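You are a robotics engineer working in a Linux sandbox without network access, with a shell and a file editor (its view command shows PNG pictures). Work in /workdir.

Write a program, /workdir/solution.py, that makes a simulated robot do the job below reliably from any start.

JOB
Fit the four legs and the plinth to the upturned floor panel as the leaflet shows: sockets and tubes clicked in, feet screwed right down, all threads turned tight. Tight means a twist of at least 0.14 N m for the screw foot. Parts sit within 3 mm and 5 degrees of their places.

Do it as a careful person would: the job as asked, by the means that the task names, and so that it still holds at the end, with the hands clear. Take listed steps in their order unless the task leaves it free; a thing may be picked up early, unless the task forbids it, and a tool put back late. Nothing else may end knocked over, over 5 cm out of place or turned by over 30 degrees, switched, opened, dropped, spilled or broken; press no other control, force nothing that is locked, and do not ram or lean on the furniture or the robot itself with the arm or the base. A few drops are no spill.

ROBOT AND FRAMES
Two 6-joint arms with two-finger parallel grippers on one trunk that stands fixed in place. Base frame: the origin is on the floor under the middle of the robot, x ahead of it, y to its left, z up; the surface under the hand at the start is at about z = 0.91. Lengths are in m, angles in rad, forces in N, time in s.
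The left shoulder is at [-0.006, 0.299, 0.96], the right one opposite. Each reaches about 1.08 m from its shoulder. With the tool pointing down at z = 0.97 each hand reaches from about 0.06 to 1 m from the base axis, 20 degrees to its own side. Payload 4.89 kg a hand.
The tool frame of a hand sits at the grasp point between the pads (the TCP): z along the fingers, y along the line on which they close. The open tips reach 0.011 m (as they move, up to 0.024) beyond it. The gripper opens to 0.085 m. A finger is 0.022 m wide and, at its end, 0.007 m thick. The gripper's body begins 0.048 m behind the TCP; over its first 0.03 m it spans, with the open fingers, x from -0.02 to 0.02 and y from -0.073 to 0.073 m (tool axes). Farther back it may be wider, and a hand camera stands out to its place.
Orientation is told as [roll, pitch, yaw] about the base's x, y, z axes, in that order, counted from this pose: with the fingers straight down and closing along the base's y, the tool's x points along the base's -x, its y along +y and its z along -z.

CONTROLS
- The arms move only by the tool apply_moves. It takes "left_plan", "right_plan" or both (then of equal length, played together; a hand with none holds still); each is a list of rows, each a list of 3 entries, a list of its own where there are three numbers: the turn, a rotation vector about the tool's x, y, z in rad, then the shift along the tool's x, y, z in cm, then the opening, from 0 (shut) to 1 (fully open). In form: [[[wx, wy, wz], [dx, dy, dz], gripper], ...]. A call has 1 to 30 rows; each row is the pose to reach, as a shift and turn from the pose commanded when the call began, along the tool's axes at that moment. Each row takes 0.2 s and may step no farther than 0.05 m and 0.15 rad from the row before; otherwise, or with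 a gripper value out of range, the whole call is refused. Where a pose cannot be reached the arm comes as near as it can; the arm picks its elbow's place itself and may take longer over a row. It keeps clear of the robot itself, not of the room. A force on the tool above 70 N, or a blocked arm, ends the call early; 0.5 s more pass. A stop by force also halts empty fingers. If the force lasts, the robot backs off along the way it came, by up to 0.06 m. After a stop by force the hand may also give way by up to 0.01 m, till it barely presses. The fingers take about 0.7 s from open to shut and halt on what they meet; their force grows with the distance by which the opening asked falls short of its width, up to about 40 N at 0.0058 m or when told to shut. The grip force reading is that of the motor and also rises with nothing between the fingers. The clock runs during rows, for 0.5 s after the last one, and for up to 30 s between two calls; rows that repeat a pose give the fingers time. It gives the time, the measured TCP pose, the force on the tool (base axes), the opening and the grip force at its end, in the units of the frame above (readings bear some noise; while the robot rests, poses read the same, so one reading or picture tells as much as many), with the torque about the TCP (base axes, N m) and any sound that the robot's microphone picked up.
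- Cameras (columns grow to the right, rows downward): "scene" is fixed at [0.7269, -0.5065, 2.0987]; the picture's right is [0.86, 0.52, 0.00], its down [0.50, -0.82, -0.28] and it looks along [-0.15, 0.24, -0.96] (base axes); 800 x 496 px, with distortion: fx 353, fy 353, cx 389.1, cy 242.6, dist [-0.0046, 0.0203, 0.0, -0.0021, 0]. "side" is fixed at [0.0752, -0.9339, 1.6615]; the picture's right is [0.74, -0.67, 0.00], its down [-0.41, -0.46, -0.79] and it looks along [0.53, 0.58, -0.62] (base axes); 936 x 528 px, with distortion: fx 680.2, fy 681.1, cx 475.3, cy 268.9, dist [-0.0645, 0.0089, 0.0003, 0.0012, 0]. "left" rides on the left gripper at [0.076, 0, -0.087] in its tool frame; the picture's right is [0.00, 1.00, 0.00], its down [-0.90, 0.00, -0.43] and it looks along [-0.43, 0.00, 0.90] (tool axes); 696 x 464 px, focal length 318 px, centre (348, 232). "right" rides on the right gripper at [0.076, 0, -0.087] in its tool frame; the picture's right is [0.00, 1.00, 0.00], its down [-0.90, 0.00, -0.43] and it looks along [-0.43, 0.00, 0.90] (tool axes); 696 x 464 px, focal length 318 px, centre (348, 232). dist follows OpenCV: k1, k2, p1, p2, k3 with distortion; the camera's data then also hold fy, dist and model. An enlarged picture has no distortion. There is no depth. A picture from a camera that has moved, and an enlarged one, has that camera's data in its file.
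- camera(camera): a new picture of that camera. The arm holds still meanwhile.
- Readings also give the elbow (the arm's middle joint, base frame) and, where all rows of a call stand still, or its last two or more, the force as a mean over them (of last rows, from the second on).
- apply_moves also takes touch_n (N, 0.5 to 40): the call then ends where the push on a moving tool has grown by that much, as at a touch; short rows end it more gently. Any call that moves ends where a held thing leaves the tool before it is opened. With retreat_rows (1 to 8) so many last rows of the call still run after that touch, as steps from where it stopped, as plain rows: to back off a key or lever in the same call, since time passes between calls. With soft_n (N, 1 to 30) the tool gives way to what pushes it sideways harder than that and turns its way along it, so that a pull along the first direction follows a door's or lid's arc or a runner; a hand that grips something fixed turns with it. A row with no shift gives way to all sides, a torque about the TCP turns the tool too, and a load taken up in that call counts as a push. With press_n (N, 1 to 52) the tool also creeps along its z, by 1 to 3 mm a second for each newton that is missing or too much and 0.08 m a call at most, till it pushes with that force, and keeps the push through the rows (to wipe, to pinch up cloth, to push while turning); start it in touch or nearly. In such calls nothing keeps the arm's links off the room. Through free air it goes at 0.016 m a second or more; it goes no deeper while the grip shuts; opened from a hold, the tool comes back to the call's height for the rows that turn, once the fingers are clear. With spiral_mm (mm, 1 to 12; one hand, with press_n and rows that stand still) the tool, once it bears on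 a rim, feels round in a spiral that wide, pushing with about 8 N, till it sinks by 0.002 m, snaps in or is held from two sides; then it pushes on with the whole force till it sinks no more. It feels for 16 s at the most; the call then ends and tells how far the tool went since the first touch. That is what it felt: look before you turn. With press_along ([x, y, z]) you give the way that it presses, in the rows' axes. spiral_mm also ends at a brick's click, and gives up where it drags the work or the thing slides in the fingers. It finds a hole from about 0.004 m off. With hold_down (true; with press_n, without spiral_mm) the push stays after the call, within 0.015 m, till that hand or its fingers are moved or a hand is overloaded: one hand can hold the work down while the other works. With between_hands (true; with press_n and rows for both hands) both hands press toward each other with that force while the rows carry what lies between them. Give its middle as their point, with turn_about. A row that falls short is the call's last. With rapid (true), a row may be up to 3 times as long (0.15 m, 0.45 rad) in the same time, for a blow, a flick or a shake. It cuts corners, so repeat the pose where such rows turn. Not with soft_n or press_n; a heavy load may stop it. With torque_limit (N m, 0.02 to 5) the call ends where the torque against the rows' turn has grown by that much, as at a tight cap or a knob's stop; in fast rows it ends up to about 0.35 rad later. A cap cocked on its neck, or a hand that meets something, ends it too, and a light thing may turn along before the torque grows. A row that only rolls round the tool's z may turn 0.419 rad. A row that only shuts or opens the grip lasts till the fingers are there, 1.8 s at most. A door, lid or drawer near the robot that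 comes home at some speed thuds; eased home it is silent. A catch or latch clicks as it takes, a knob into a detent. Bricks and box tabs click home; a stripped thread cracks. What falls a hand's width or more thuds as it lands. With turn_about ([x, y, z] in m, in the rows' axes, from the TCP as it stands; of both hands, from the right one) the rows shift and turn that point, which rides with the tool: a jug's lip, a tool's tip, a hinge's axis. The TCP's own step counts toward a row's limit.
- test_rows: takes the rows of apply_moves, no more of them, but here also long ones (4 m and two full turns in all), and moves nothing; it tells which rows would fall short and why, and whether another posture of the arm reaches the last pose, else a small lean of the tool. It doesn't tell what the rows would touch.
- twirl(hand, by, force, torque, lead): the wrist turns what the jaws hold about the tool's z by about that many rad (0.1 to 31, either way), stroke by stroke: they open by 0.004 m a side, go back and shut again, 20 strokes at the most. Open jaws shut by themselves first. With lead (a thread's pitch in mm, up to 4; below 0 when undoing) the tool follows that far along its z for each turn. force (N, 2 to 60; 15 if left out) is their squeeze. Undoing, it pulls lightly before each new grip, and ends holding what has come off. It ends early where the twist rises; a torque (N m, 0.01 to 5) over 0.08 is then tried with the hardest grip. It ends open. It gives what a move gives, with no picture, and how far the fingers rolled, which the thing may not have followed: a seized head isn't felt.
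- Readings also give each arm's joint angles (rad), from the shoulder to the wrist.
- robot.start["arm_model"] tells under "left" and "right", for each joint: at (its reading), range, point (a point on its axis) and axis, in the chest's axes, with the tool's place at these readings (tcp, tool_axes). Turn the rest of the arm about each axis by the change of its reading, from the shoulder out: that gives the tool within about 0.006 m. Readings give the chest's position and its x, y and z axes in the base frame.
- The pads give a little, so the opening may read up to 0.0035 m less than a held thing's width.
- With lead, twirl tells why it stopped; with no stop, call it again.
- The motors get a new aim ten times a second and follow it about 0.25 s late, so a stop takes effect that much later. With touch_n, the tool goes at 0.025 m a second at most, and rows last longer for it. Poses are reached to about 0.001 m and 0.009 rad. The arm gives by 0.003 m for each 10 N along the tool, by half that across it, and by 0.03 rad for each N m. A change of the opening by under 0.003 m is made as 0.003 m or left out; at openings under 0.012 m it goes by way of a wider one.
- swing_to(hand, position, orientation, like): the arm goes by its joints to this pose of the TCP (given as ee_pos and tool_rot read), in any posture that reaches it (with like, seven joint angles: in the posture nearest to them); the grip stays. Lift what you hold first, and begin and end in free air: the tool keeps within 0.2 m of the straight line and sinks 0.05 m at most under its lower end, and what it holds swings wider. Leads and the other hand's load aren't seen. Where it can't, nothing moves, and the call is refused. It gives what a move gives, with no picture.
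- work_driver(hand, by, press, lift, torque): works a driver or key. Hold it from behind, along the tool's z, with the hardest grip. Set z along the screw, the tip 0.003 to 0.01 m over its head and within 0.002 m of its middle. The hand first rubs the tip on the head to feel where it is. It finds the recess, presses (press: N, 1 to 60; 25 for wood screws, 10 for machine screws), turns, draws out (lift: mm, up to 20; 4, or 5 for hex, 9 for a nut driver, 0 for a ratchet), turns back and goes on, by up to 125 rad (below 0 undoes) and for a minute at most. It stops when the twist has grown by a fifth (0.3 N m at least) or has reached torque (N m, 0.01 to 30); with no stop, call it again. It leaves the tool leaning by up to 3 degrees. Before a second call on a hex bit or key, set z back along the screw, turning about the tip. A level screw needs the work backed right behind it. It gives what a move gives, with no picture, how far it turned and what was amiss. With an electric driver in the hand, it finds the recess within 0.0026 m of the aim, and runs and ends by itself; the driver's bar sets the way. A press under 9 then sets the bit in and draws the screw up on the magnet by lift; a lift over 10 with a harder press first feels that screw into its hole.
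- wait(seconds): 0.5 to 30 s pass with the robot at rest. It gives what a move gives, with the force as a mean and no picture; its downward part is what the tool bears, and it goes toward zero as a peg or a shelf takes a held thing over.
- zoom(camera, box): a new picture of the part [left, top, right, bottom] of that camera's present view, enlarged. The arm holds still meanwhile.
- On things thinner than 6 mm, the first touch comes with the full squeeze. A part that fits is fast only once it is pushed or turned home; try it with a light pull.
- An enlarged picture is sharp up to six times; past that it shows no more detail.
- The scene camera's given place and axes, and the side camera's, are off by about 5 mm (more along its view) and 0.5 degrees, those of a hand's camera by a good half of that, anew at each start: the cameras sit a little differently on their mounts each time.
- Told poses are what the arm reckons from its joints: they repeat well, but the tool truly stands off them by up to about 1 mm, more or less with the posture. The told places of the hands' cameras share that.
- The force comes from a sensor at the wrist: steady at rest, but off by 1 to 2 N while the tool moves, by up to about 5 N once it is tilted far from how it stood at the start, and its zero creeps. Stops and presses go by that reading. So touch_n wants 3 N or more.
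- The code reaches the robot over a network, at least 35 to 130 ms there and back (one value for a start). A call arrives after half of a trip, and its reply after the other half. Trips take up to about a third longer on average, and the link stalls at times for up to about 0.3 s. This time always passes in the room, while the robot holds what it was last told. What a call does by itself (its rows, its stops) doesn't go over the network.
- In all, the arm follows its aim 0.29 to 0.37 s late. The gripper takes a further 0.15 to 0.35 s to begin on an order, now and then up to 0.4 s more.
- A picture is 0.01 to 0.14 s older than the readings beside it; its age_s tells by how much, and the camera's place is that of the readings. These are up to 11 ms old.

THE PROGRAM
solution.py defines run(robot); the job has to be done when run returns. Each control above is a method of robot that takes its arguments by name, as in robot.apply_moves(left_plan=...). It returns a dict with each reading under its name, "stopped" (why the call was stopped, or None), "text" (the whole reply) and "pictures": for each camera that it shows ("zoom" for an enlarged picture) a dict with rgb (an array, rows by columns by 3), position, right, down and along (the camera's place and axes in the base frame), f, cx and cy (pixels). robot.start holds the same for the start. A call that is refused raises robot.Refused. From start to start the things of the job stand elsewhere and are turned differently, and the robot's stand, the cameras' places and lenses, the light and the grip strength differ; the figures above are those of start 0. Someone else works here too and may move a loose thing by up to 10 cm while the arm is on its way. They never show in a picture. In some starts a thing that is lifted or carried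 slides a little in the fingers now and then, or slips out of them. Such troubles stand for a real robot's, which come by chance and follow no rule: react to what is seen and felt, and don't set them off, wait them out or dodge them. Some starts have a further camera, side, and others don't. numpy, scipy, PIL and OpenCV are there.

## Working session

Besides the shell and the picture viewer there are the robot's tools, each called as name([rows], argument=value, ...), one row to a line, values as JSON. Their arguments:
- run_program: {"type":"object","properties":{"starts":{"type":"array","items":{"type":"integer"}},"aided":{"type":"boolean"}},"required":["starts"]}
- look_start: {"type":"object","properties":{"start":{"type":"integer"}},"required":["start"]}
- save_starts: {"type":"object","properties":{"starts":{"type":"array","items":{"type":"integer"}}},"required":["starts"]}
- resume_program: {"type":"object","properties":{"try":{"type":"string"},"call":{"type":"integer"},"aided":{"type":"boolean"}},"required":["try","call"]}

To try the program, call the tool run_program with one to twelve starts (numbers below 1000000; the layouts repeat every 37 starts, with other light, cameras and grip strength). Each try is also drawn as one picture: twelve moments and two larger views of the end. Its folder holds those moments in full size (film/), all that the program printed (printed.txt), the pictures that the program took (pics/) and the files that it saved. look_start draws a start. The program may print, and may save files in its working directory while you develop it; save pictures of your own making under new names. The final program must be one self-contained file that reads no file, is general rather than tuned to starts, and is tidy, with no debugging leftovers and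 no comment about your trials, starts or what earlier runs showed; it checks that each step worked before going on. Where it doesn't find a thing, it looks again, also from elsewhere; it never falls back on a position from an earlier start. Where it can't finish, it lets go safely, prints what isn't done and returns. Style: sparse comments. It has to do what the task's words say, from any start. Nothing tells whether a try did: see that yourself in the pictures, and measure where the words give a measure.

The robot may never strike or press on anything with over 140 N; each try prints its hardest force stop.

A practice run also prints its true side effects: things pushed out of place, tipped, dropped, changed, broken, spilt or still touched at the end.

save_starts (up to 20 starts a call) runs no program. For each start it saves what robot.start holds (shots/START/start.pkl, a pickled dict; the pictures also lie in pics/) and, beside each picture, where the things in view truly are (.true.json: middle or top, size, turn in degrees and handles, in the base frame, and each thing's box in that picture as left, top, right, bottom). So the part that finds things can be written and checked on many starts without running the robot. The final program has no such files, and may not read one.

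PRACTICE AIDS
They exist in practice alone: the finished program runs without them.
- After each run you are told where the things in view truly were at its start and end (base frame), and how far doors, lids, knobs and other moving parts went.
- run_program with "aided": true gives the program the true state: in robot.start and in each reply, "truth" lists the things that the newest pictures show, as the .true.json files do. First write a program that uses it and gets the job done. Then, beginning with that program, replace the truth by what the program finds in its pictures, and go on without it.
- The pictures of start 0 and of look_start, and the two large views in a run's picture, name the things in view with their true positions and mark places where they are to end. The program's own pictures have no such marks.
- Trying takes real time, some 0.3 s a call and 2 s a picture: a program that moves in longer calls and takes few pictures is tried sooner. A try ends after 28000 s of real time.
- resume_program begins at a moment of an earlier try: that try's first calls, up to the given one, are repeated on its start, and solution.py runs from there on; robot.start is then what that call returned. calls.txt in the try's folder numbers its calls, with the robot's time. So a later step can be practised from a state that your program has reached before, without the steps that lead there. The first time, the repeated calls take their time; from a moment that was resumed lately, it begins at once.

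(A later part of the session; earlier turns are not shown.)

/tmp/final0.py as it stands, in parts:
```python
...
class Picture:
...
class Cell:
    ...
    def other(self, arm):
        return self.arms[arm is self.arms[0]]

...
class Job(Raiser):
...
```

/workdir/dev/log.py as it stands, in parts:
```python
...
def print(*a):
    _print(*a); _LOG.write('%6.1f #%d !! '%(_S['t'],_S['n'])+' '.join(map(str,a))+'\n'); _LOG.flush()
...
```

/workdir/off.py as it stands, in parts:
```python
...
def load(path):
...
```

View /workdir/pics/ends042.png

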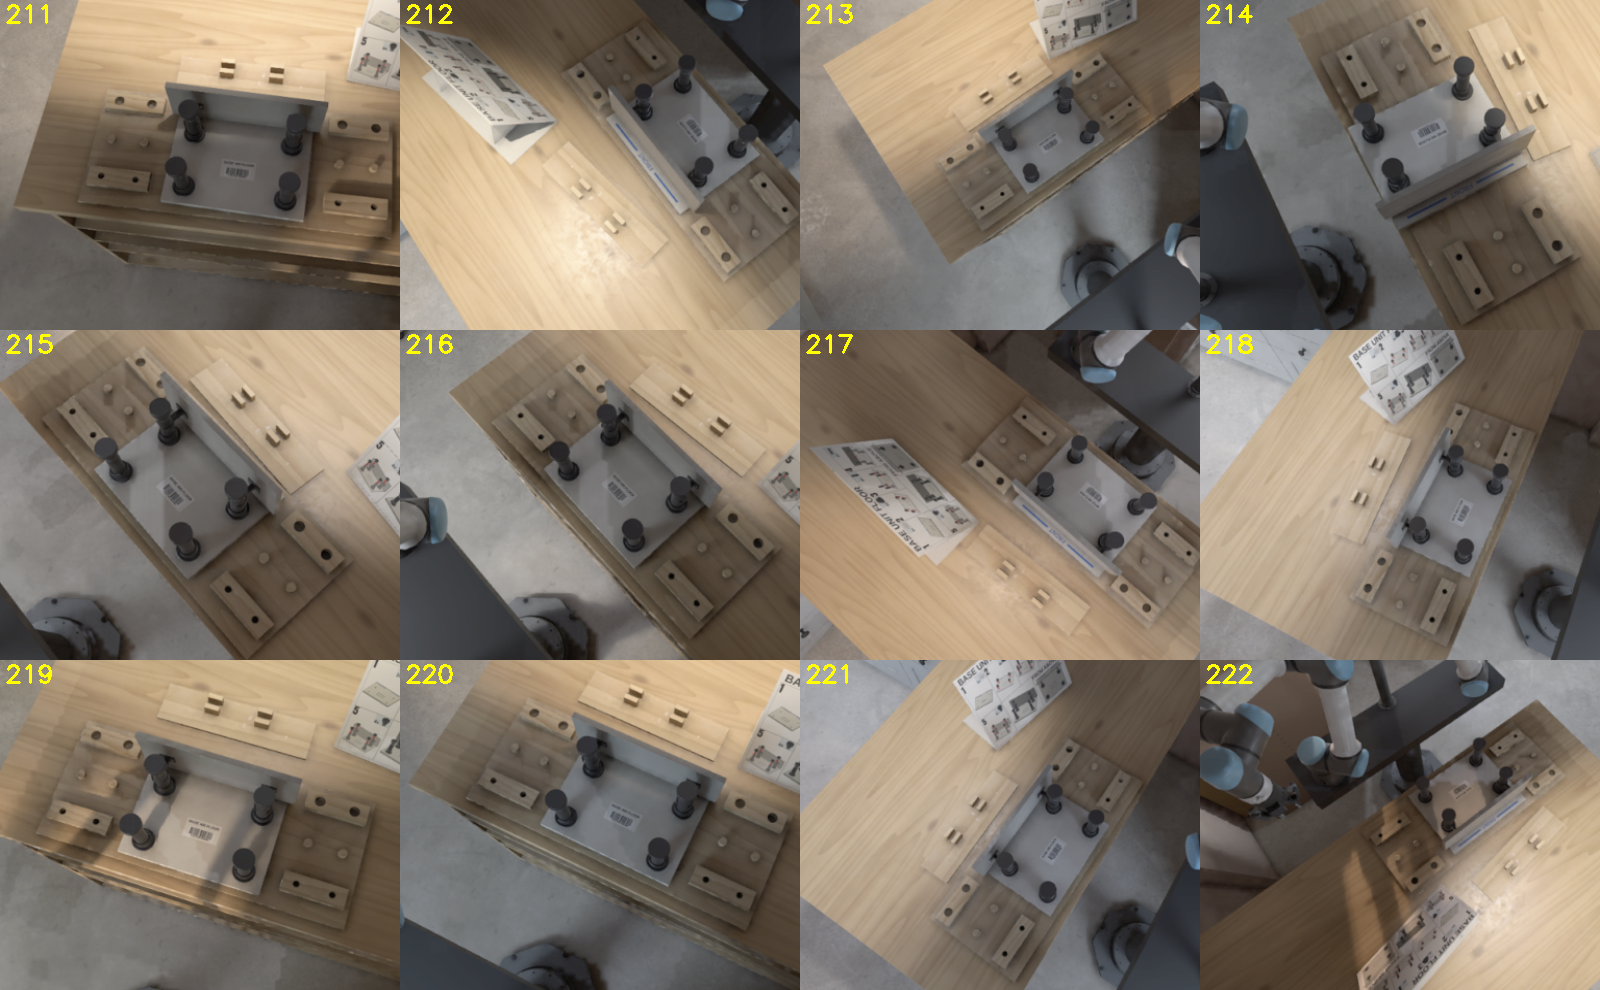

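run_program(starts=[223,224,225,226,227,228,229,230,231,232,233,234])

```text
start 223: the program ran to its end; ended at 1344 s after 643 calls; force stops 0; side effects: none; picture: runs/043_start223/film.png
truly, at the start (base frame, m): unit floor panel middle [0.639, 0.0, 0.928], turned -90.0 degrees; plinth board middle [0.904, 0.055, 0.991], turned -94.0 degrees; leg socket middle [0.541, 0.26, 0.947], turned -90.0 degrees; leg socket middle [0.566, 0.42, 0.932], turned 56.0 degrees; leg socket middle [0.499, -0.302, 0.941], turned -36.0 degrees; leg socket middle [0.501, -0.423, 0.932], turned -172.0 degrees; leg tube middle [0.612, 0.318, 0.935], turned -56.0 degrees; leg tube middle [0.734, 0.431, 0.926], turned 89.0 degrees; leg tube middle [0.623, -0.286, 0.935], turned -45.0 degrees; leg tube middle [0.693, -0.329, 0.935], turned -45.0 degrees; screw foot middle [0.686, 0.288, 0.944], turned 139.0 degrees; screw foot middle [0.83, 0.332, 0.933], turned 91.0 degrees; screw foot middle [0.712, -0.263, 0.944], turned 104.0 degrees; screw foot middle [0.825, -0.309, 0.933], turned -118.0 degrees; leg parts board middle [0.639, 0.0, 0.925], turned -90.0 degrees
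truly, at the end (base frame, m): unit floor panel middle [0.64, -0.001, 0.928], turned -90.0 degrees; plinth board middle [0.71, -0.001, 1.009], turned -90.0 degrees; leg socket middle [0.685, 0.129, 0.948], turned -107.0 degrees; leg socket middle [0.535, 0.13, 0.948], turned 10.0 degrees; leg socket middle [0.683, -0.131, 0.948], turned -21.0 degrees; leg socket middle [0.533, -0.13, 0.948], turned -90.0 degrees; leg tube middle [0.535, 0.13, 1.0], turned 177.0 degrees; leg tube middle [0.685, 0.129, 1.0], turned 99.0 degrees; leg tube middle [0.683, -0.131, 1.0], turned -68.0 degrees; leg tube middle [0.533, -0.13, 1.0], turned -61.0 degrees; screw foot middle [0.685, 0.129, 1.062], turned -138.0 degrees; screw foot middle [0.535, 0.13, 1.062], turned 99.0 degrees; screw foot middle [0.683, -0.131, 1.062], turned 15.0 degrees; screw foot middle [0.533, -0.13, 1.062], turned -174.0 degrees
All parts are fitted.

start 224: the program ran to its end; ended at 1346 s after 639 calls; force stops 0; side effects: none; picture: runs/043_start224/film.png
truly, at the start (base frame, m): unit floor panel middle [0.739, -0.05, 0.928], turned -90.0 degrees; plinth board middle [0.967, -0.037, 0.991], turned -90.0 degrees; leg socket middle [0.708, 0.21, 0.941], turned 66.0 degrees; leg socket middle [0.59, 0.312, 0.941], turned -37.0 degrees; leg socket middle [0.59, -0.287, 0.941], turned 174.0 degrees; leg socket middle [0.591, -0.458, 0.931], turned 63.0 degrees; leg tube middle [0.812, 0.195, 0.976], turned -152.0 degrees; leg tube middle [0.792, 0.274, 0.935], turned -35.0 degrees; leg tube middle [0.784, -0.299, 0.935], turned 27.0 degrees; leg tube middle [0.762, -0.434, 0.935], turned 56.0 degrees; screw foot middle [0.919, 0.228, 0.935], turned 133.0 degrees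; screw foot middle [0.799, 0.364, 0.935], turned -92.0 degrees; screw foot middle [0.862, -0.31, 0.945], turned -90.0 degrees; screw foot middle [0.839, -0.475, 0.929], turned 170.0 degrees; leg parts board middle [0.739, -0.05, 0.925], turned -90.0 degrees
truly, at the end (base frame, m): unit floor panel middle [0.739, -0.051, 0.928], turned -90.0 degrees; plinth board middle [0.811, -0.052, 1.009], turned -90.0 degrees; leg socket middle [0.784, 0.079, 0.948], turned 42.0 degrees; leg socket middle [0.634, 0.079, 0.948], turned -58.0 degrees; leg socket middle [0.634, -0.181, 0.948], turned -168.0 degrees; leg socket middle [0.784, -0.181, 0.948], turned 173.0 degrees; leg tube middle [0.634, 0.079, 1.0], turned -52.0 degrees; leg tube middle [0.784, 0.079, 1.0], turned 146.0 degrees; leg tube middle [0.634, -0.181, 1.0], turned -47.0 degrees; leg tube middle [0.784, -0.181, 1.0], turned -156.0 degrees; screw foot middle [0.634, 0.079, 1.062], turned 95.0 degrees; screw foot middle [0.784, 0.079, 1.062], turned 126.0 degrees; screw foot middle [0.784, -0.181, 1.062], turned -52.0 degrees; screw foot middle [0.634, -0.181, 1.062], turned -65.0 degrees
All parts are fitted.

start 225: the program ran to its end; ended at 1345 s after 674 calls; force stops 0; side effects: none; picture: runs/043_start225/film.png
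truly, at the start (base frame, m): unit floor panel middle [0.642, -0.024, 0.928], turned -90.0 degrees; plinth board middle [0.877, 0.099, 0.991], turned 93.0 degrees; leg socket middle [0.483, 0.242, 0.94], turned 92.0 degrees; leg socket middle [0.472, 0.348, 0.938], turned 99.0 degrees; leg socket middle [0.541, -0.26, 0.947], turned -90.0 degrees; leg socket middle [0.486, -0.344, 0.94], turned 26.0 degrees; leg tube middle [0.615, 0.297, 0.935], turned -61.0 degrees; leg tube middle [0.686, 0.338, 0.935], turned -30.0 degrees; leg tube middle [0.705, -0.301, 0.935], turned -58.0 degrees; leg tube middle [0.617, -0.344, 0.935], turned -66.0 degrees; screw foot middle [0.762, 0.26, 0.945], turned -90.0 degrees; screw foot middle [0.82, 0.421, 0.935], turned 91.0 degrees; screw foot middle [0.685, -0.374, 0.944], turned 153.0 degrees; screw foot middle [0.799, -0.39, 0.945], turned -77.0 degrees; leg parts board middle [0.639, 0.0, 0.925], turned -90.0 degrees
truly, at the end (base frame, m): unit floor panel middle [0.642, -0.026, 0.928], turned -90.0 degrees; plinth board middle [0.712, -0.026, 1.009], turned -90.0 degrees; leg socket middle [0.686, 0.104, 0.948], turned 70.0 degrees; leg socket middle [0.536, 0.104, 0.948], turned 86.0 degrees; leg socket middle [0.686, -0.156, 0.948], turned -5.0 degrees; leg socket middle [0.536, -0.156, 0.948], turned 62.0 degrees; leg tube middle [0.536, 0.104, 1.0], turned 175.0 degrees; leg tube middle [0.686, 0.104, 1.0], turned 146.0 degrees; leg tube middle [0.536, -0.156, 1.0], turned -45.0 degrees; leg tube middle [0.686, -0.156, 1.0], turned -63.0 degrees; screw foot middle [0.686, 0.104, 1.062], turned -7.0 degrees; screw foot middle [0.536, 0.104, 1.062], turned -40.0 degrees; screw foot middle [0.686, -0.156, 1.062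], turned 37.0 degrees; screw foot middle [0.536, -0.156, 1.062], turned -67.0 degrees
All parts are fitted.

start 226: the program ran to its end; ended at 1345 s after 637 calls; force stops 0; side effects: none; picture: runs/043_start226/film.png
truly, at the start (base frame, m): unit floor panel middle [0.585, -0.048, 0.928], turned -91.0 degrees; plinth board middle [0.841, -0.012, 0.991], turned -93.0 degrees; leg socket middle [0.421, 0.222, 0.938], turned 132.0 degrees; leg socket middle [0.512, 0.36, 0.938], turned 8.0 degrees; leg socket middle [0.485, -0.307, 0.947], turned -91.0 degrees; leg socket middle [0.423, -0.444, 0.94], turned 163.0 degrees; leg tube middle [0.637, 0.228, 0.935], turned -3.0 degrees; leg tube middle [0.658, 0.303, 0.935], turned -72.0 degrees; leg tube middle [0.527, -0.367, 0.976], turned -102.0 degrees; leg tube middle [0.559, -0.434, 0.935], turned -62.0 degrees; screw foot middle [0.71, 0.211, 0.945], turned -91.0 degrees; screw foot middle [0.771, 0.355, 0.935], turned 72.0 degrees; screw foot middle [0.705, -0.309, 0.945], turned -91.0 degrees; screw foot middle [0.662, -0.423, 0.944], turned -146.0 degrees; leg parts board middle [0.585, -0.048, 0.925], turned -91.0 degrees
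truly, at the end (base frame, m): unit floor panel middle [0.584, -0.047, 0.928], turned -91.0 degrees; plinth board middle [0.656, -0.048, 1.009], turned -91.0 degrees; leg socket middle [0.48, 0.085, 0.948], turned 115.0 degrees; leg socket middle [0.63, 0.082, 0.948], turned 69.0 degrees; leg socket middle [0.626, -0.177, 0.948], turned 24.0 degrees; leg socket middle [0.476, -0.175, 0.948], turned -82.0 degrees; leg tube middle [0.63, 0.082, 1.0], turned 29.0 degrees; leg tube middle [0.48, 0.085, 1.0], turned -37.0 degrees; leg tube middle [0.626, -0.177, 1.0], turned 180.0 degrees; leg tube middle [0.476, -0.175, 1.0], turned -53.0 degrees; screw foot middle [0.63, 0.082, 1.062], turned 21.0 degrees; screw foot middle [0.48, 0.085, 1.062], turned -44.0 degrees; screw foot middle [0.476, -0.175, 1.062], turned 170.0 degrees; screw foot middle [0.626, -0.177, 1.062], turned -128.0 degrees
All parts are fitted.

start 227: the program ran to its end; ended at 1302 s after 620 calls; force stops 0; side effects: none; picture: runs/043_start227/film.png
truly, at the start (base frame, m): unit floor panel middle [0.642, -0.148, 0.928], turned -90.0 degrees; plinth board middle [0.898, -0.151, 0.991], turned -91.0 degrees; leg socket middle [0.543, 0.111, 0.947], turned -90.0 degrees; leg socket middle [0.543, 0.201, 0.947], turned -90.0 degrees; leg socket middle [0.589, -0.389, 0.941], turned -118.0 degrees; leg socket middle [0.483, -0.542, 0.94], turned -113.0 degrees; leg tube middle [0.682, 0.167, 0.935], turned 1.0 degrees; leg tube middle [0.541, 0.351, 0.926], turned -77.0 degrees; leg tube middle [0.684, -0.409, 0.935], turned 17.0 degrees; leg tube middle [0.65, -0.532, 0.935], turned -62.0 degrees; screw foot middle [0.632, 0.098, 0.944], turned -154.0 degrees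; screw foot middle [0.715, 0.237, 0.944], turned 159.0 degrees; screw foot middle [0.766, -0.408, 0.945], turned -90.0 degrees; screw foot middle [0.716, -0.522, 0.944], turned 104.0 degrees; leg parts board middle [0.642, -0.148, 0.925], turned -90.0 degrees
truly, at the end (base frame, m): unit floor panel middle [0.642, -0.15, 0.928], turned -89.0 degrees; plinth board middle [0.715, -0.15, 1.009], turned -90.0 degrees; leg socket middle [0.536, -0.022, 0.948], turned 7.0 degrees; leg socket middle [0.686, -0.02, 0.948], turned -4.0 degrees; leg socket middle [0.538, -0.282, 0.948], turned -123.0 degrees; leg socket middle [0.688, -0.28, 0.948], turned -71.0 degrees; leg tube middle [0.686, -0.02, 1.0], turned 56.0 degrees; leg tube middle [0.536, -0.022, 1.0], turned -164.0 degrees; leg tube middle [0.688, -0.28, 1.0], turned -65.0 degrees; leg tube middle [0.538, -0.282, 1.0], turned 128.0 degrees; screw foot middle [0.536, -0.022, 1.062], turned -102.0 degrees; screw foot middle [0.686, -0.02, 1.062], turned -157.0 degrees; screw foot middle [0.538, -0.282, 1.062], turned 132.0 degrees; screw foot middle [0.688, -0.28, 1.062], turned 101.0 degrees
All parts are fitted.

start 228: the program ran to its end; ended at 1541 s after 739 calls; force stops 0; side effects: none; picture: runs/043_start228/film.png
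truly, at the start (base frame, m): unit floor panel middle [0.639, 0.0, 0.928], turned -90.0 degrees; plinth board middle [0.933, 0.015, 0.991], turned 86.0 degrees; leg socket middle [0.542, 0.26, 0.947], turned -90.0 degrees; leg socket middle [0.519, 0.418, 0.932], turned 24.0 degrees; leg socket middle [0.582, -0.246, 0.941], turned -60.0 degrees; leg socket middle [0.512, -0.413, 0.932], turned -39.0 degrees; leg tube middle [0.62, 0.26, 0.976], turned -120.0 degrees; leg tube middle [0.615, 0.337, 0.935], turned 21.0 degrees; leg tube middle [0.685, -0.346, 0.935], turned 63.0 degrees; leg tube middle [0.648, -0.408, 0.934], turned -90.0 degrees; screw foot middle [0.83, 0.289, 0.929], turned -94.0 degrees; screw foot middle [0.724, 0.361, 0.945], turned 127.0 degrees; screw foot middle [0.804, -0.315, 0.944], turned -5.0 degrees; screw foot middle [0.73, -0.414, 0.935], turned 28.0 degrees; leg parts board middle [0.639, 0.0, 0.925], turned -90.0 degrees
truly, at the end (base frame, m): unit floor panel middle [0.639, 0.002, 0.928], turned -91.0 degrees; plinth board middle [0.709, 0.001, 1.009], turned -91.0 degrees; leg socket middle [0.685, 0.131, 0.948], turned -111.0 degrees; leg socket middle [0.535, 0.133, 0.948], turned 108.0 degrees; leg socket middle [0.531, -0.127, 0.948], turned -51.0 degrees; leg socket middle [0.681, -0.129, 0.948], turned 60.0 degrees; leg tube middle [0.535, 0.133, 1.0], turned 10.0 degrees; leg tube middle [0.685, 0.131, 1.0], turned 47.0 degrees; leg tube middle [0.681, -0.129, 1.0], turned -65.0 degrees; leg tube middle [0.531, -0.127, 1.0], turned -168.0 degrees; screw foot middle [0.535, 0.133, 1.062], turned -122.0 degrees; screw foot middle [0.685, 0.131, 1.062], turned 102.0 degrees; screw foot middle [0.681, -0.129, 1.062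], turned -113.0 degrees; screw foot middle [0.531, -0.127, 1.062], turned 140.0 degrees
Trying again: a socket slipped from the fingers.
Trying again: the plinth was not found.
Trying again: the plinth was not found.
All parts are fitted.

start 229: the program ran to its end; ended at 1340 s after 650 calls; force stops 0; side effects: none; picture: runs/043_start229/film.png
truly, at the start (base frame, m): unit floor panel middle [0.589, -0.1, 0.928], turned -90.0 degrees; plinth board middle [0.866, 0.079, 0.991], turned 78.0 degrees; leg socket middle [0.491, 0.16, 0.947], turned -90.0 degrees; leg socket middle [0.447, 0.244, 0.941], turned -112.0 degrees; leg socket middle [0.491, -0.36, 0.947], turned -90.0 degrees; leg socket middle [0.424, -0.463, 0.938], turned -17.0 degrees; leg tube middle [0.622, 0.195, 0.935], turned 52.0 degrees; leg tube middle [0.632, 0.26, 0.935], turned -75.0 degrees; leg tube middle [0.632, -0.394, 0.935], turned -38.0 degrees; leg tube middle [0.601, -0.45, 0.976], turned -90.0 degrees; screw foot middle [0.712, 0.16, 0.945], turned -90.0 degrees; screw foot middle [0.574, 0.315, 0.935], turned -98.0 degrees; screw foot middle [0.781, -0.489, 0.929], turned -103.0 degrees; screw foot middle [0.673, -0.463, 0.945], turned -31.0 degrees; leg parts board middle [0.589, -0.1, 0.925], turned -90.0 degrees
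truly, at the end (base frame, m): unit floor panel middle [0.591, -0.099, 0.928], turned -90.0 degrees; plinth board middle [0.663, -0.099, 1.009], turned -90.0 degrees; leg socket middle [0.636, 0.031, 0.948], turned 40.0 degrees; leg socket middle [0.486, 0.032, 0.948], turned -153.0 degrees; leg socket middle [0.635, -0.229, 0.948], turned 158.0 degrees; leg socket middle [0.485, -0.228, 0.948], turned 10.0 degrees; leg tube middle [0.636, 0.031, 1.0], turned 127.0 degrees; leg tube middle [0.486, 0.032, 1.0], turned 39.0 degrees; leg tube middle [0.635, -0.229, 1.0], turned -50.0 degrees; leg tube middle [0.485, -0.228, 1.0], turned -5.0 degrees; screw foot middle [0.486, 0.032, 1.062], turned -8.0 degrees; screw foot middle [0.636, 0.031, 1.062], turned -3.0 degrees; screw foot middle [0.485, -0.228, 1.062], turned -129.0 degrees; screw foot middle [0.635, -0.229, 1.062], turned -39.0 degrees
All parts are fitted.

start 230: the program ran to its end; ended at 1377 s after 656 calls; force stops 0; side effects: none; picture: runs/043_start230/film.png
truly, at the start (base frame, m): unit floor panel middle [0.639, 0.0, 0.928], turned -90.0 degrees; plinth board middle [0.987, 0.027, 0.982], turned 89.0 degrees; leg socket middle [0.474, 0.275, 0.94], turned -92.0 degrees; leg socket middle [0.475, 0.381, 0.938], turned 126.0 degrees; leg socket middle [0.483, -0.252, 0.94], turned -21.0 degrees; leg socket middle [0.499, -0.415, 0.932], turned -25.0 degrees; leg tube middle [0.641, 0.298, 0.935], turned 36.0 degrees; leg tube middle [0.682, 0.389, 0.935], turned 100.0 degrees; leg tube middle [0.596, -0.202, 0.935], turned 154.0 degrees; leg tube middle [0.627, -0.292, 0.935], turned 141.0 degrees; screw foot middle [0.721, 0.278, 0.945], turned -90.0 degrees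; screw foot middle [0.829, 0.338, 0.929], turned -23.0 degrees; screw foot middle [0.695, -0.24, 0.944], turned 1.0 degrees; screw foot middle [0.769, -0.436, 0.929], turned -10.0 degrees; leg parts board middle [0.639, 0.0, 0.925], turned -90.0 degrees
truly, at the end (base frame, m): unit floor panel middle [0.638, 0.001, 0.928], turned -90.0 degrees; plinth board middle [0.708, 0.001, 1.009], turned -90.0 degrees; leg socket middle [0.683, 0.131, 0.948], turned 10.0 degrees; leg socket middle [0.533, 0.131, 0.948], turned 120.0 degrees; leg socket middle [0.532, -0.129, 0.948], turned -1.0 degrees; leg socket middle [0.682, -0.129, 0.948], turned 105.0 degrees; leg tube middle [0.533, 0.131, 1.0], turned 56.0 degrees; leg tube middle [0.683, 0.131, 1.0], turned 146.0 degrees; leg tube middle [0.532, -0.129, 1.0], turned 131.0 degrees; leg tube middle [0.682, -0.129, 1.0], turned -177.0 degrees; screw foot middle [0.683, 0.131, 1.062], turned -99.0 degrees; screw foot middle [0.533, 0.131, 1.062], turned 100.0 degrees; screw foot middle [0.682, -0.129, 1.062], turned -5.0 degrees; screw foot middle [0.532, -0.129, 1.062], turned 66.0 degrees
All parts are fitted.

start 231: the program ran to its end; ended at 1383 s after 681 calls; force stops 0; side effects: none; picture: runs/043_start231/film.png
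truly, at the start (base frame, m): unit floor panel middle [0.639, -0.1, 0.928], turned -90.0 degrees; plinth board middle [0.889, -0.06, 0.991], turned -88.0 degrees; leg socket middle [0.481, 0.179, 0.94], turned -41.0 degrees; leg socket middle [0.507, 0.315, 0.931], turned -44.0 degrees; leg socket middle [0.475, -0.36, 0.94], turned -136.0 degrees; leg socket middle [0.533, -0.514, 0.931], turned -128.0 degrees; leg tube middle [0.605, 0.166, 0.935], turned 56.0 degrees; leg tube middle [0.7, 0.241, 0.935], turned -51.0 degrees; leg tube middle [0.608, -0.423, 0.976], turned -48.0 degrees; leg tube middle [0.643, -0.503, 0.934], turned -90.0 degrees; screw foot middle [0.676, 0.13, 0.944], turned -44.0 degrees; screw foot middle [0.629, 0.242, 0.944], turned 98.0 degrees; screw foot middle [0.761, -0.36, 0.945], turned -90.0 degrees; screw foot middle [0.681, -0.414, 0.944], turned 108.0 degrees; leg parts board middle [0.639, -0.1, 0.925], turned -90.0 degrees
truly, at the end (base frame, m): unit floor panel middle [0.64, -0.102, 0.928], turned -90.0 degrees; plinth board middle [0.712, -0.101, 1.009], turned -90.0 degrees; leg socket middle [0.535, 0.028, 0.948], turned 73.0 degrees; leg socket middle [0.685, 0.028, 0.948], turned -139.0 degrees; leg socket middle [0.535, -0.232, 0.948], turned -69.0 degrees; leg socket middle [0.685, -0.232, 0.948], turned -59.0 degrees; leg tube middle [0.535, 0.028, 1.0], turned 141.0 degrees; leg tube middle [0.685, 0.028, 1.0], turned 160.0 degrees; leg tube middle [0.535, -0.232, 1.0], turned 114.0 degrees; leg tube middle [0.685, -0.232, 1.0], turned -40.0 degrees; screw foot middle [0.535, 0.028, 1.062], turned -90.0 degrees; screw foot middle [0.685, 0.028, 1.062], turned -136.0 degrees; screw foot middle [0.535, -0.232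, 1.062], turned 122.0 degrees; screw foot middle [0.685, -0.232, 1.062], turned 115.0 degrees
Trying again: a foot is not where it was.
All parts are fitted.

start 232: the program ran to its end; ended at 1451 s after 689 calls; force stops 0; side effects: none; picture: runs/043_start232/film.png
truly, at the start (base frame, m): unit floor panel middle [0.689, 0.0, 0.928], turned -90.0 degrees; plinth board middle [0.921, 0.007, 0.991], turned 87.0 degrees; leg socket middle [0.53, 0.248, 0.94], turned 73.0 degrees; leg socket middle [0.614, 0.418, 0.932], turned 103.0 degrees; leg socket middle [0.53, -0.319, 0.94], turned 171.0 degrees; leg socket middle [0.623, -0.42, 0.932], turned -69.0 degrees; leg tube middle [0.675, 0.273, 0.935], turned 2.0 degrees; leg tube middle [0.729, 0.362, 0.935], turned -74.0 degrees; leg tube middle [0.669, -0.291, 0.935], turned -37.0 degrees; leg tube middle [0.728, -0.376, 0.935], turned -10.0 degrees; screw foot middle [0.767, 0.239, 0.944], turned 15.0 degrees; screw foot middle [0.88, 0.365, 0.929], turned 94.0 degrees; screw foot middle [0.76, -0.26, 0.944], turned -13.0 degrees; screw foot middle [0.854, -0.309, 0.944], turned -32.0 degrees; leg parts board middle [0.689, 0.0, 0.925], turned -90.0 degrees
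truly, at the end (base frame, m): unit floor panel middle [0.691, 0.001, 0.928], turned -90.0 degrees; plinth board middle [0.763, 0.001, 1.009], turned -90.0 degrees; leg socket middle [0.586, 0.131, 0.948], turned 21.0 degrees; leg socket middle [0.736, 0.13, 0.948], turned 40.0 degrees; leg socket middle [0.585, -0.129, 0.948], turned -34.0 degrees; leg socket middle [0.735, -0.13, 0.948], turned 30.0 degrees; leg tube middle [0.586, 0.131, 1.0], turned 38.0 degrees; leg tube middle [0.736, 0.13, 1.0], turned 153.0 degrees; leg tube middle [0.585, -0.129, 1.0], turned -64.0 degrees; leg tube middle [0.735, -0.13, 1.0], turned -65.0 degrees; screw foot middle [0.736, 0.13, 1.062], turned 9.0 degrees; screw foot middle [0.586, 0.131, 1.062], turned 80.0 degrees; screw foot middle [0.585, -0.129, 1.062], turned -125.0 degrees; screw foot middle [0.735, -0.13, 1.062], turned -75.0 degrees
All parts are fitted.

start 233: the program ran to its end; ended at 1541 s after 685 calls; force stops 0; side effects: none; picture: runs/043_start233/film.png
truly, at the start (base frame, m): unit floor panel middle [0.794, -0.053, 0.928], turned -90.0 degrees; plinth board middle [1.02, -0.05, 0.991], turned -90.0 degrees; leg socket middle [0.746, 0.186, 0.941], turned -99.0 degrees; leg socket middle [0.619, 0.33, 0.932], turned -58.0 degrees; leg socket middle [0.654, -0.315, 0.941], turned -43.0 degrees; leg socket middle [0.637, -0.42, 0.94], turned 146.0 degrees; leg tube middle [0.83, 0.228, 0.935], turned 36.0 degrees; leg tube middle [0.806, 0.335, 0.935], turned -51.0 degrees; leg tube middle [0.795, -0.279, 0.935], turned -5.0 degrees; leg tube middle [0.846, -0.384, 0.935], turned 14.0 degrees; screw foot middle [1.029, 0.227, 0.935], turned -13.0 degrees; screw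 foot middle [0.934, 0.36, 0.935], turned -179.0 degrees; screw foot middle [0.916, -0.313, 0.945], turned -90.0 degrees; screw foot middle [0.884, -0.465, 0.935], turned 61.0 degrees; leg parts board middle [0.794, -0.053, 0.925], turned -90.0 degrees
truly, at the end (base frame, m): unit floor panel middle [0.795, -0.054, 0.928], turned -90.0 degrees; plinth board middle [0.866, -0.054, 1.009], turned -90.0 degrees; leg socket middle [0.84, 0.076, 0.948], turned -123.0 degrees; leg socket middle [0.69, 0.076, 0.948], turned 45.0 degrees; leg socket middle [0.84, -0.184, 0.948], turned -33.0 degrees; leg socket middle [0.69, -0.184, 0.948], turned 122.0 degrees; leg tube middle [0.69, 0.076, 1.0], turned 54.0 degrees; leg tube middle [0.84, 0.076, 1.0], turned 145.0 degrees; leg tube middle [0.69, -0.184, 1.0], turned -65.0 degrees; leg tube middle [0.84, -0.184, 1.0], turned -81.0 degrees; screw foot middle [0.69, 0.076, 1.062], turned -4.0 degrees; screw foot middle [0.84, 0.076, 1.062], turned 96.0 degrees; screw foot middle [0.69, -0.184, 1.062], turned 51.0 degrees; screw foot middle [0.84, -0.184, 1.062], turned -36.0 degrees
All parts are fitted.

start 234: the program ran to its end; ended at 1264 s after 621 calls; force stops 0; side effects: none; picture: runs/043_start234/film.png
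truly, at the start (base frame, m): unit floor panel middle [0.589, -0.1, 0.928], turned -90.0 degrees; plinth board middle [0.835, -0.077, 0.991], turned -88.0 degrees; leg socket middle [0.449, 0.173, 0.941], turned 76.0 degrees; leg socket middle [0.451, 0.279, 0.941], turned 146.0 degrees; leg socket middle [0.429, -0.361, 0.94], turned -180.0 degrees; leg socket middle [0.425, -0.435, 0.938], turned 89.0 degrees; leg tube middle [0.575, 0.147, 0.935], turned 179.0 degrees; leg tube middle [0.557, 0.256, 0.935], turned 138.0 degrees; leg tube middle [0.567, -0.39, 0.935], turned 142.0 degrees; leg tube middle [0.636, -0.435, 0.935], turned 142.0 degrees; screw foot middle [0.771, 0.202, 0.935], turned 120.0 degrees; screw foot middle [0.635, 0.24, 0.944], turned -43.0 degrees; screw foot middle [0.582, -0.527, 0.929], turned 74.0 degrees; screw foot middle [0.739, -0.523, 0.929], turned 27.0 degrees; leg parts board middle [0.589, -0.1, 0.925], turned -90.0 degrees
truly, at the end (base frame, m): unit floor panel middle [0.589, -0.101, 0.928], turned -90.0 degrees; plinth board middle [0.661, -0.101, 1.009], turned -90.0 degrees; leg socket middle [0.484, 0.029, 0.948], turned 45.0 degrees; leg socket middle [0.634, 0.029, 0.948], turned 116.0 degrees; leg socket middle [0.483, -0.231, 0.948], turned 41.0 degrees; leg socket middle [0.633, -0.231, 0.948], turned 89.0 degrees; leg tube middle [0.484, 0.029, 1.0], turned 37.0 degrees; leg tube middle [0.634, 0.029, 1.0], turned 142.0 degrees; leg tube middle [0.633, -0.231, 1.0], turned -49.0 degrees; leg tube middle [0.483, -0.231, 1.0], turned -52.0 degrees; screw foot middle [0.484, 0.029, 1.062], turned -134.0 degrees; screw foot middle [0.634, 0.029, 1.062], turned -98.0 degrees; screw foot middle [0.633, -0.231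, 1.062], turned 170.0 degrees; screw foot middle [0.483, -0.231, 1.062], turned -10.0 degrees
All parts are fitted.
```

```bash
cd /workdir; cmp solution.py bak/final_042.py && echo same; ls runs/043_start228/pics | wc -l; ls runs/043_start228/pics | head -4; ls runs/043_start228/film; awk '{d=$2-p; if(d>9) print $1,$2,d,$4; p=$2}' runs/043_start228/calls.txt | tr '\n' ';'
```

```text
same
342
000_left.json
000_left.png
000_right.json
000_right.png
00_0s.png
01_37s.png
02_119s.png
03_172s.png
04_244s.png
05_345s.png
06_538s.png
07_755s.png
08_935s.png
09_1095s.png
10_1351s.png
11_1541s.png
48 112.0 33.8 apply_moves;116 259.9 13.7 apply_moves;268 585.1 10 apply_moves;292 640.2 10.2 apply_moves;
```

View /workdir/runs/043_start228/film.png

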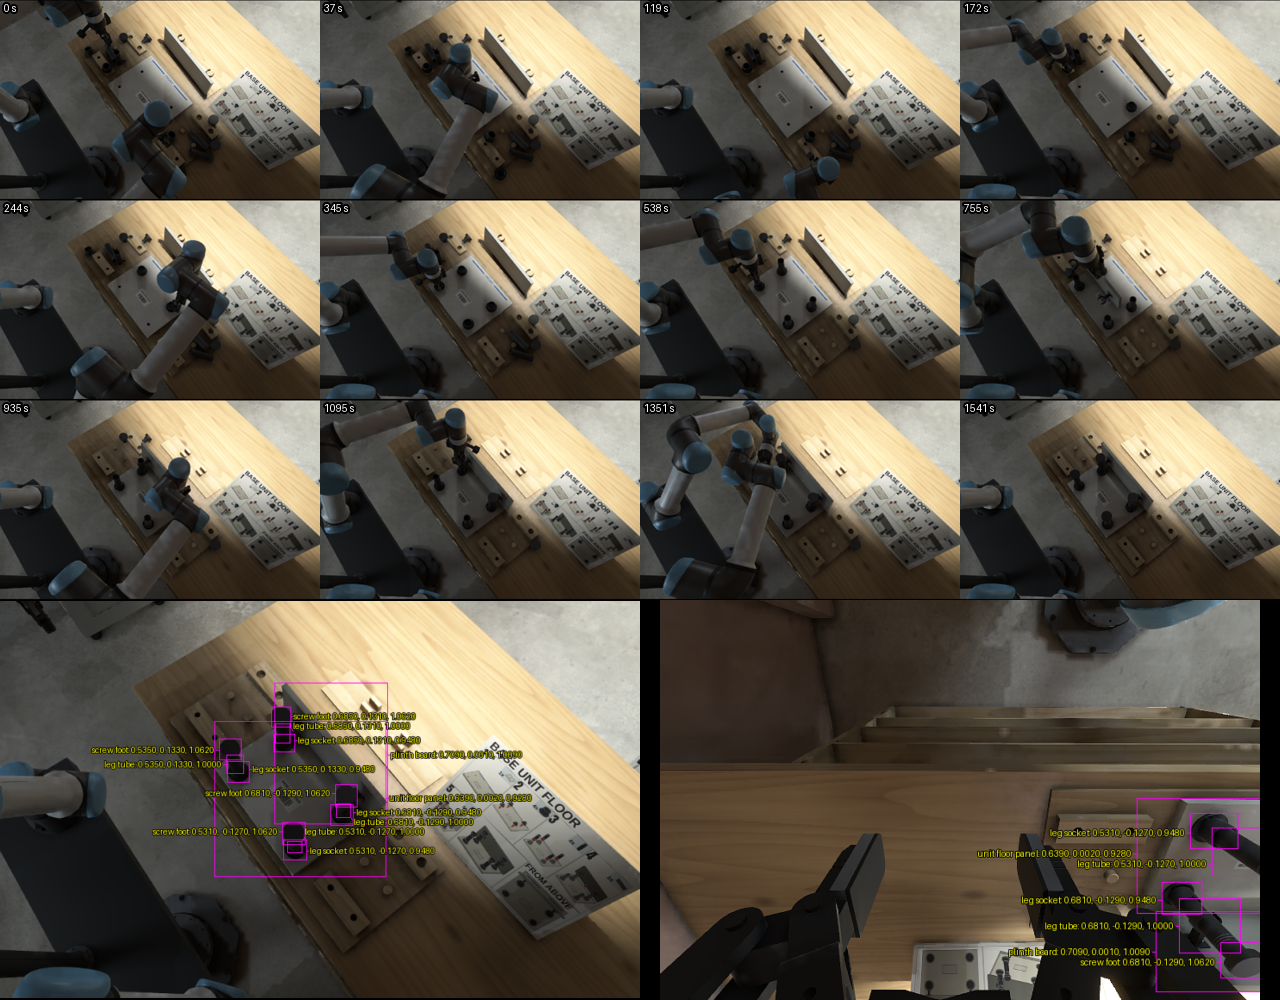

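```bash
cd /workdir && awk '$1>=252 && $1<=315 {printf "%s:%s:%s ", $1,$2,substr($4,1,1)}' runs/043_start228/calls.txt; echo; cat runs/043_start228/pics/140_*.json | head -c 900; echo; ls runs/043_start228/pics | tail -4; cat t_pls.py | head -40; cat rv.py | head -40
```

```text
252:548.8:a 253:551.0:a 254:552.4:a 255:554.4:a 256:554.5:c 257:556.3:a 258:556.4:c 259:559.0:a 260:559.1:c 261:562.8:a 262:562.9:c 263:567.3:a 264:571.3:a 265:571.4:c 266:575.0:a 267:575.1:c 268:585.1:a 269:588.3:a 270:588.5:c 271:590.5:a 272:590.6:c 273:593.8:a 274:597.0:a 275:597.1:c 276:599.1:a 277:599.2:c 278:605.2:a 279:609.0:a 280:609.1:c 281:610.9:a 282:611.0:c 283:613.5:a 284:613.6:c 285:617.4:a 286:617.5:c 287:621.9:a 288:626.1:a 289:626.2:c 290:629.9:a 291:630.0:c 292:640.2:a 293:643.4:a 294:643.5:c 295:645.5:a 296:645.6:c 297:648.9:a 298:652.1:a 299:652.2:c 300:654.3:a 301:654.4:c 302:660.5:a 303:664.3:a 304:664.4:c 305:666.2:a 306:666.3:c 307:668.9:a 308:669.0:c 309:672.8:a 310:672.9:c 311:677.3:a 312:681.5:a 313:681.6:c 314:685.3:a 315:685.4:c 
{"position": [0.5898, -0.0746, 1.2671], "right": [-0.8877, -0.4088, 0.2116], "down": [-0.4513, 0.8632, -0.2259], "along": [-0.0903, -0.2961, -0.9508], "f": 318.5, "cx": 348.0, "cy": 232.0, "age_s": 0.098}
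794_right.json
794_right.png
796_right.json
796_right.png
from rv import *
import sys,os
for f in sorted(glob.glob('pl/*.pkl'))[int(sys.argv[1])::2]:
    d=pickle.load(open(f,'rb')); r=Run.__new__(Run); r.pics=d['pics']; P=[r.pic(k) for k in d['pics']]; c=d['truth']
    j=job_of(d['state'] or list(d['pics'].values())[-1]['state']); floor=PANEL_Z if c['centre'][2]>1.0 else TRAY_Z; t=time.time()
    T,a=find_plinth(P,j.panel[:3,3]+[.3*(floor==TRAY_Z),0,0],(TRAY_Z,TABLE_Z) if floor==TRAY_Z else (floor,),.22 if floor==TRAY_Z else .15,j.scenery(*PLINTH))
    e=1e3*(place(T,np.array([[.0285,0,.0725]]))[0]-c['centre'])
    print('%s:%.2f,e%.0f,%.0fs'%(os.path.basename(f)[1:-4].replace('_start','.'),a,norm(e),time.time()-t),end='  ',flush=True)
# view logged pictures with the model drawn in:  rv.py run pic pic ...   (state at the next call is drawn)
from off import *
import sys
def stream(f):
    f=open(f,'rb'); out=[]
    while True:
        try: out.append(pickle.load(f))
        except EOFError: return out
ALL={s.name:s for s in PARTS+(TRAY,LEAFLET,STAND,SHELF.shape,UNSEEN.shape)}
def log(*a,**k): pass
class Rb:
    start={'pictures':{}}
for n,y in (('left',.56),('right',-.56)):
    Rb.start.update({n+'_tool_rot':[0,0,0],n+'_ee_pos':[.36,y,1.26],n+'_finger_gap':.085,n+'_wrist_force':[0,0,0],n+'_wrist_torque':[0,0,0]})
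def mk(l):
    out=[]
    for n,T,sc in l: b=Body(ALL[n],T); b.score=sc; out.append(b)
    return out
def job_of(d):
    j=Job(Rb); j.panel,j.plinth,j.plinth_fitted=d['panel'],d['plinth'],d['plinth_fitted']; j.furniture={b.shape:b for b in [SHELF]+mk(d['furniture'][1:])}; j.loose=mk(d['loose'])
    j.fitted={ALL[n]:h for n,h in d['fitted'].items()}; j.secured={(ALL[n],h) for n,h in d['secured']}
    for a,e in zip(j.arms,d['arms']): a.lens,a.opening,a.width,a.load,a.T,a.gap=e['lens'],e['opening'],e['width'],mk(e['load']),e['T'],e['gap']
    return j
class Run:
    def __init__(s,name):
        s.dir=glob.glob('/workdir/runs/'+name+'*')[0] if not glob.glob('/workdir/runs/'+name) else '/workdir/runs/'+name
        s.pics={p['pic']:p for p in stream(s.dir+'/pics.pkl')}; s.states={d['n']:d for d in stream(s.dir+'/states.pkl')}
    def pic(s,k,j=None):
        e=s.pics[k]; j0=job_of(e['state']); d=dict(e['data']); d['rgb']=cv2.imdecode(d['rgb'],1)
        a=[a for a in j0.arms if a.name==e['cam']]
        p=Picture(d,a[0],j0.other(a[0])) if a else Picture(d)
        return p
    def before(s,k): return job_of(s.pics[k]['state'])
    def after(s,k): return job_of(s.states.get(s.pics[k]['n'],s.pics[k]['state']))
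if __name__=='__main__':
    r=Run(sys.argv[1]); ims=[]
    for k in map(int,sys.argv[2:]):
        p=r.pic(k); j=r.after(k)
        im=draw(p,[b for b in j.scenery() if b.shape.name not in('unseen','leaflet')]+([Body(BORES,j.panel)] if j.panel is not None else []),gamma=.6,scale=1.15)
        m=cv2.resize(p.fingers,im.shape[1::-1],interpolation=0); im[(m>0)&(cv2.erode(m,np.ones((3,3)))==0)]=(0,0,255)
```

```bash
cd /workdir && cat > t_228.py <<'E'
from rv import *
import json,re
D='runs/043_start228/'
calls=[l.split() for l in open(D+'calls.txt')]; cams=[int(c[0]) for c in calls if c[3]=='camera']
files=[f for f in sorted(glob.glob(D+'pics/*.png')) if not f.split('/')[-1].startswith('000')]
F=dict(zip(cams,files))
j=Job(Rb)
def pic(c,gap=.05):
    f=F[c]; d=json.load(open(f[:-3]+'json')); d['rgb']=cv2.imread(f)[...,::-1].copy()
    a=[a for a in j.arms if a.name in f]
    if not a: return Picture(d)
    a[0].gap=gap
    return Picture(d,a[0],j.other(a[0]))
if __name__=='__main__':
    print(len(cams),len(files),[(c,F[c].split('/')[-1]) for c in cams[:22]])
    ims=[cv2.putText(cv2.resize(cv2.imread(F[c]),(464,309)),str(c),(5,22),0,.8,(0,255,255),2) for c in (260,262,265,267,270,272,275,277,308,310,313,315)]
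    cv2.imwrite('pics/m228.png',np.vstack([np.hstack(ims[i:i+4]) for i in (0,4,8)]))
E
python3 t_228.py; awk '$1>=316 && $1<=345 {printf "%s:%s:%s ", $1,$2,substr($4,1,1)}' runs/043_start228/calls.txt
```

```text
167 167 [(3, '004_scene.png'), (4, '005_side.png'), (6, '007_left.png'), (8, '010_left.png'), (10, '012_left.png'), (12, '015_left.png'), (15, '019_right.png'), (17, '021_right.png'), (19, '023_right.png'), (21, '026_right.png'), (24, '030_left.png'), (26, '032_left.png'), (28, '034_left.png'), (30, '037_left.png'), (32, '039_left.png'), (34, '042_left.png'), (37, '046_right.png'), (39, '048_right.png'), (41, '050_right.png'), (43, '053_right.png'), (45, '055_right.png'), (47, '058_right.png')]
316:693.6:a 317:697.2:a 318:697.3:c 319:700.1:a 320:700.2:c 321:703.5:a 322:707.0:a 323:707.1:c 324:710.0:a 325:710.1:c 326:714.7:a 327:719.5:a 328:719.6:c 329:722.4:a 330:725.6:a 331:727.4:a 332:729.3:a 333:736.1:a 334:742.9:a 335:744.3:a 336:746.5:a 337:748.2:a 338:749.5:a 339:750.9:a 340:752.2:a 341:755.5:a 342:755.6:c 343:757.5:a 344:757.6:c 345:760.1:a 
```

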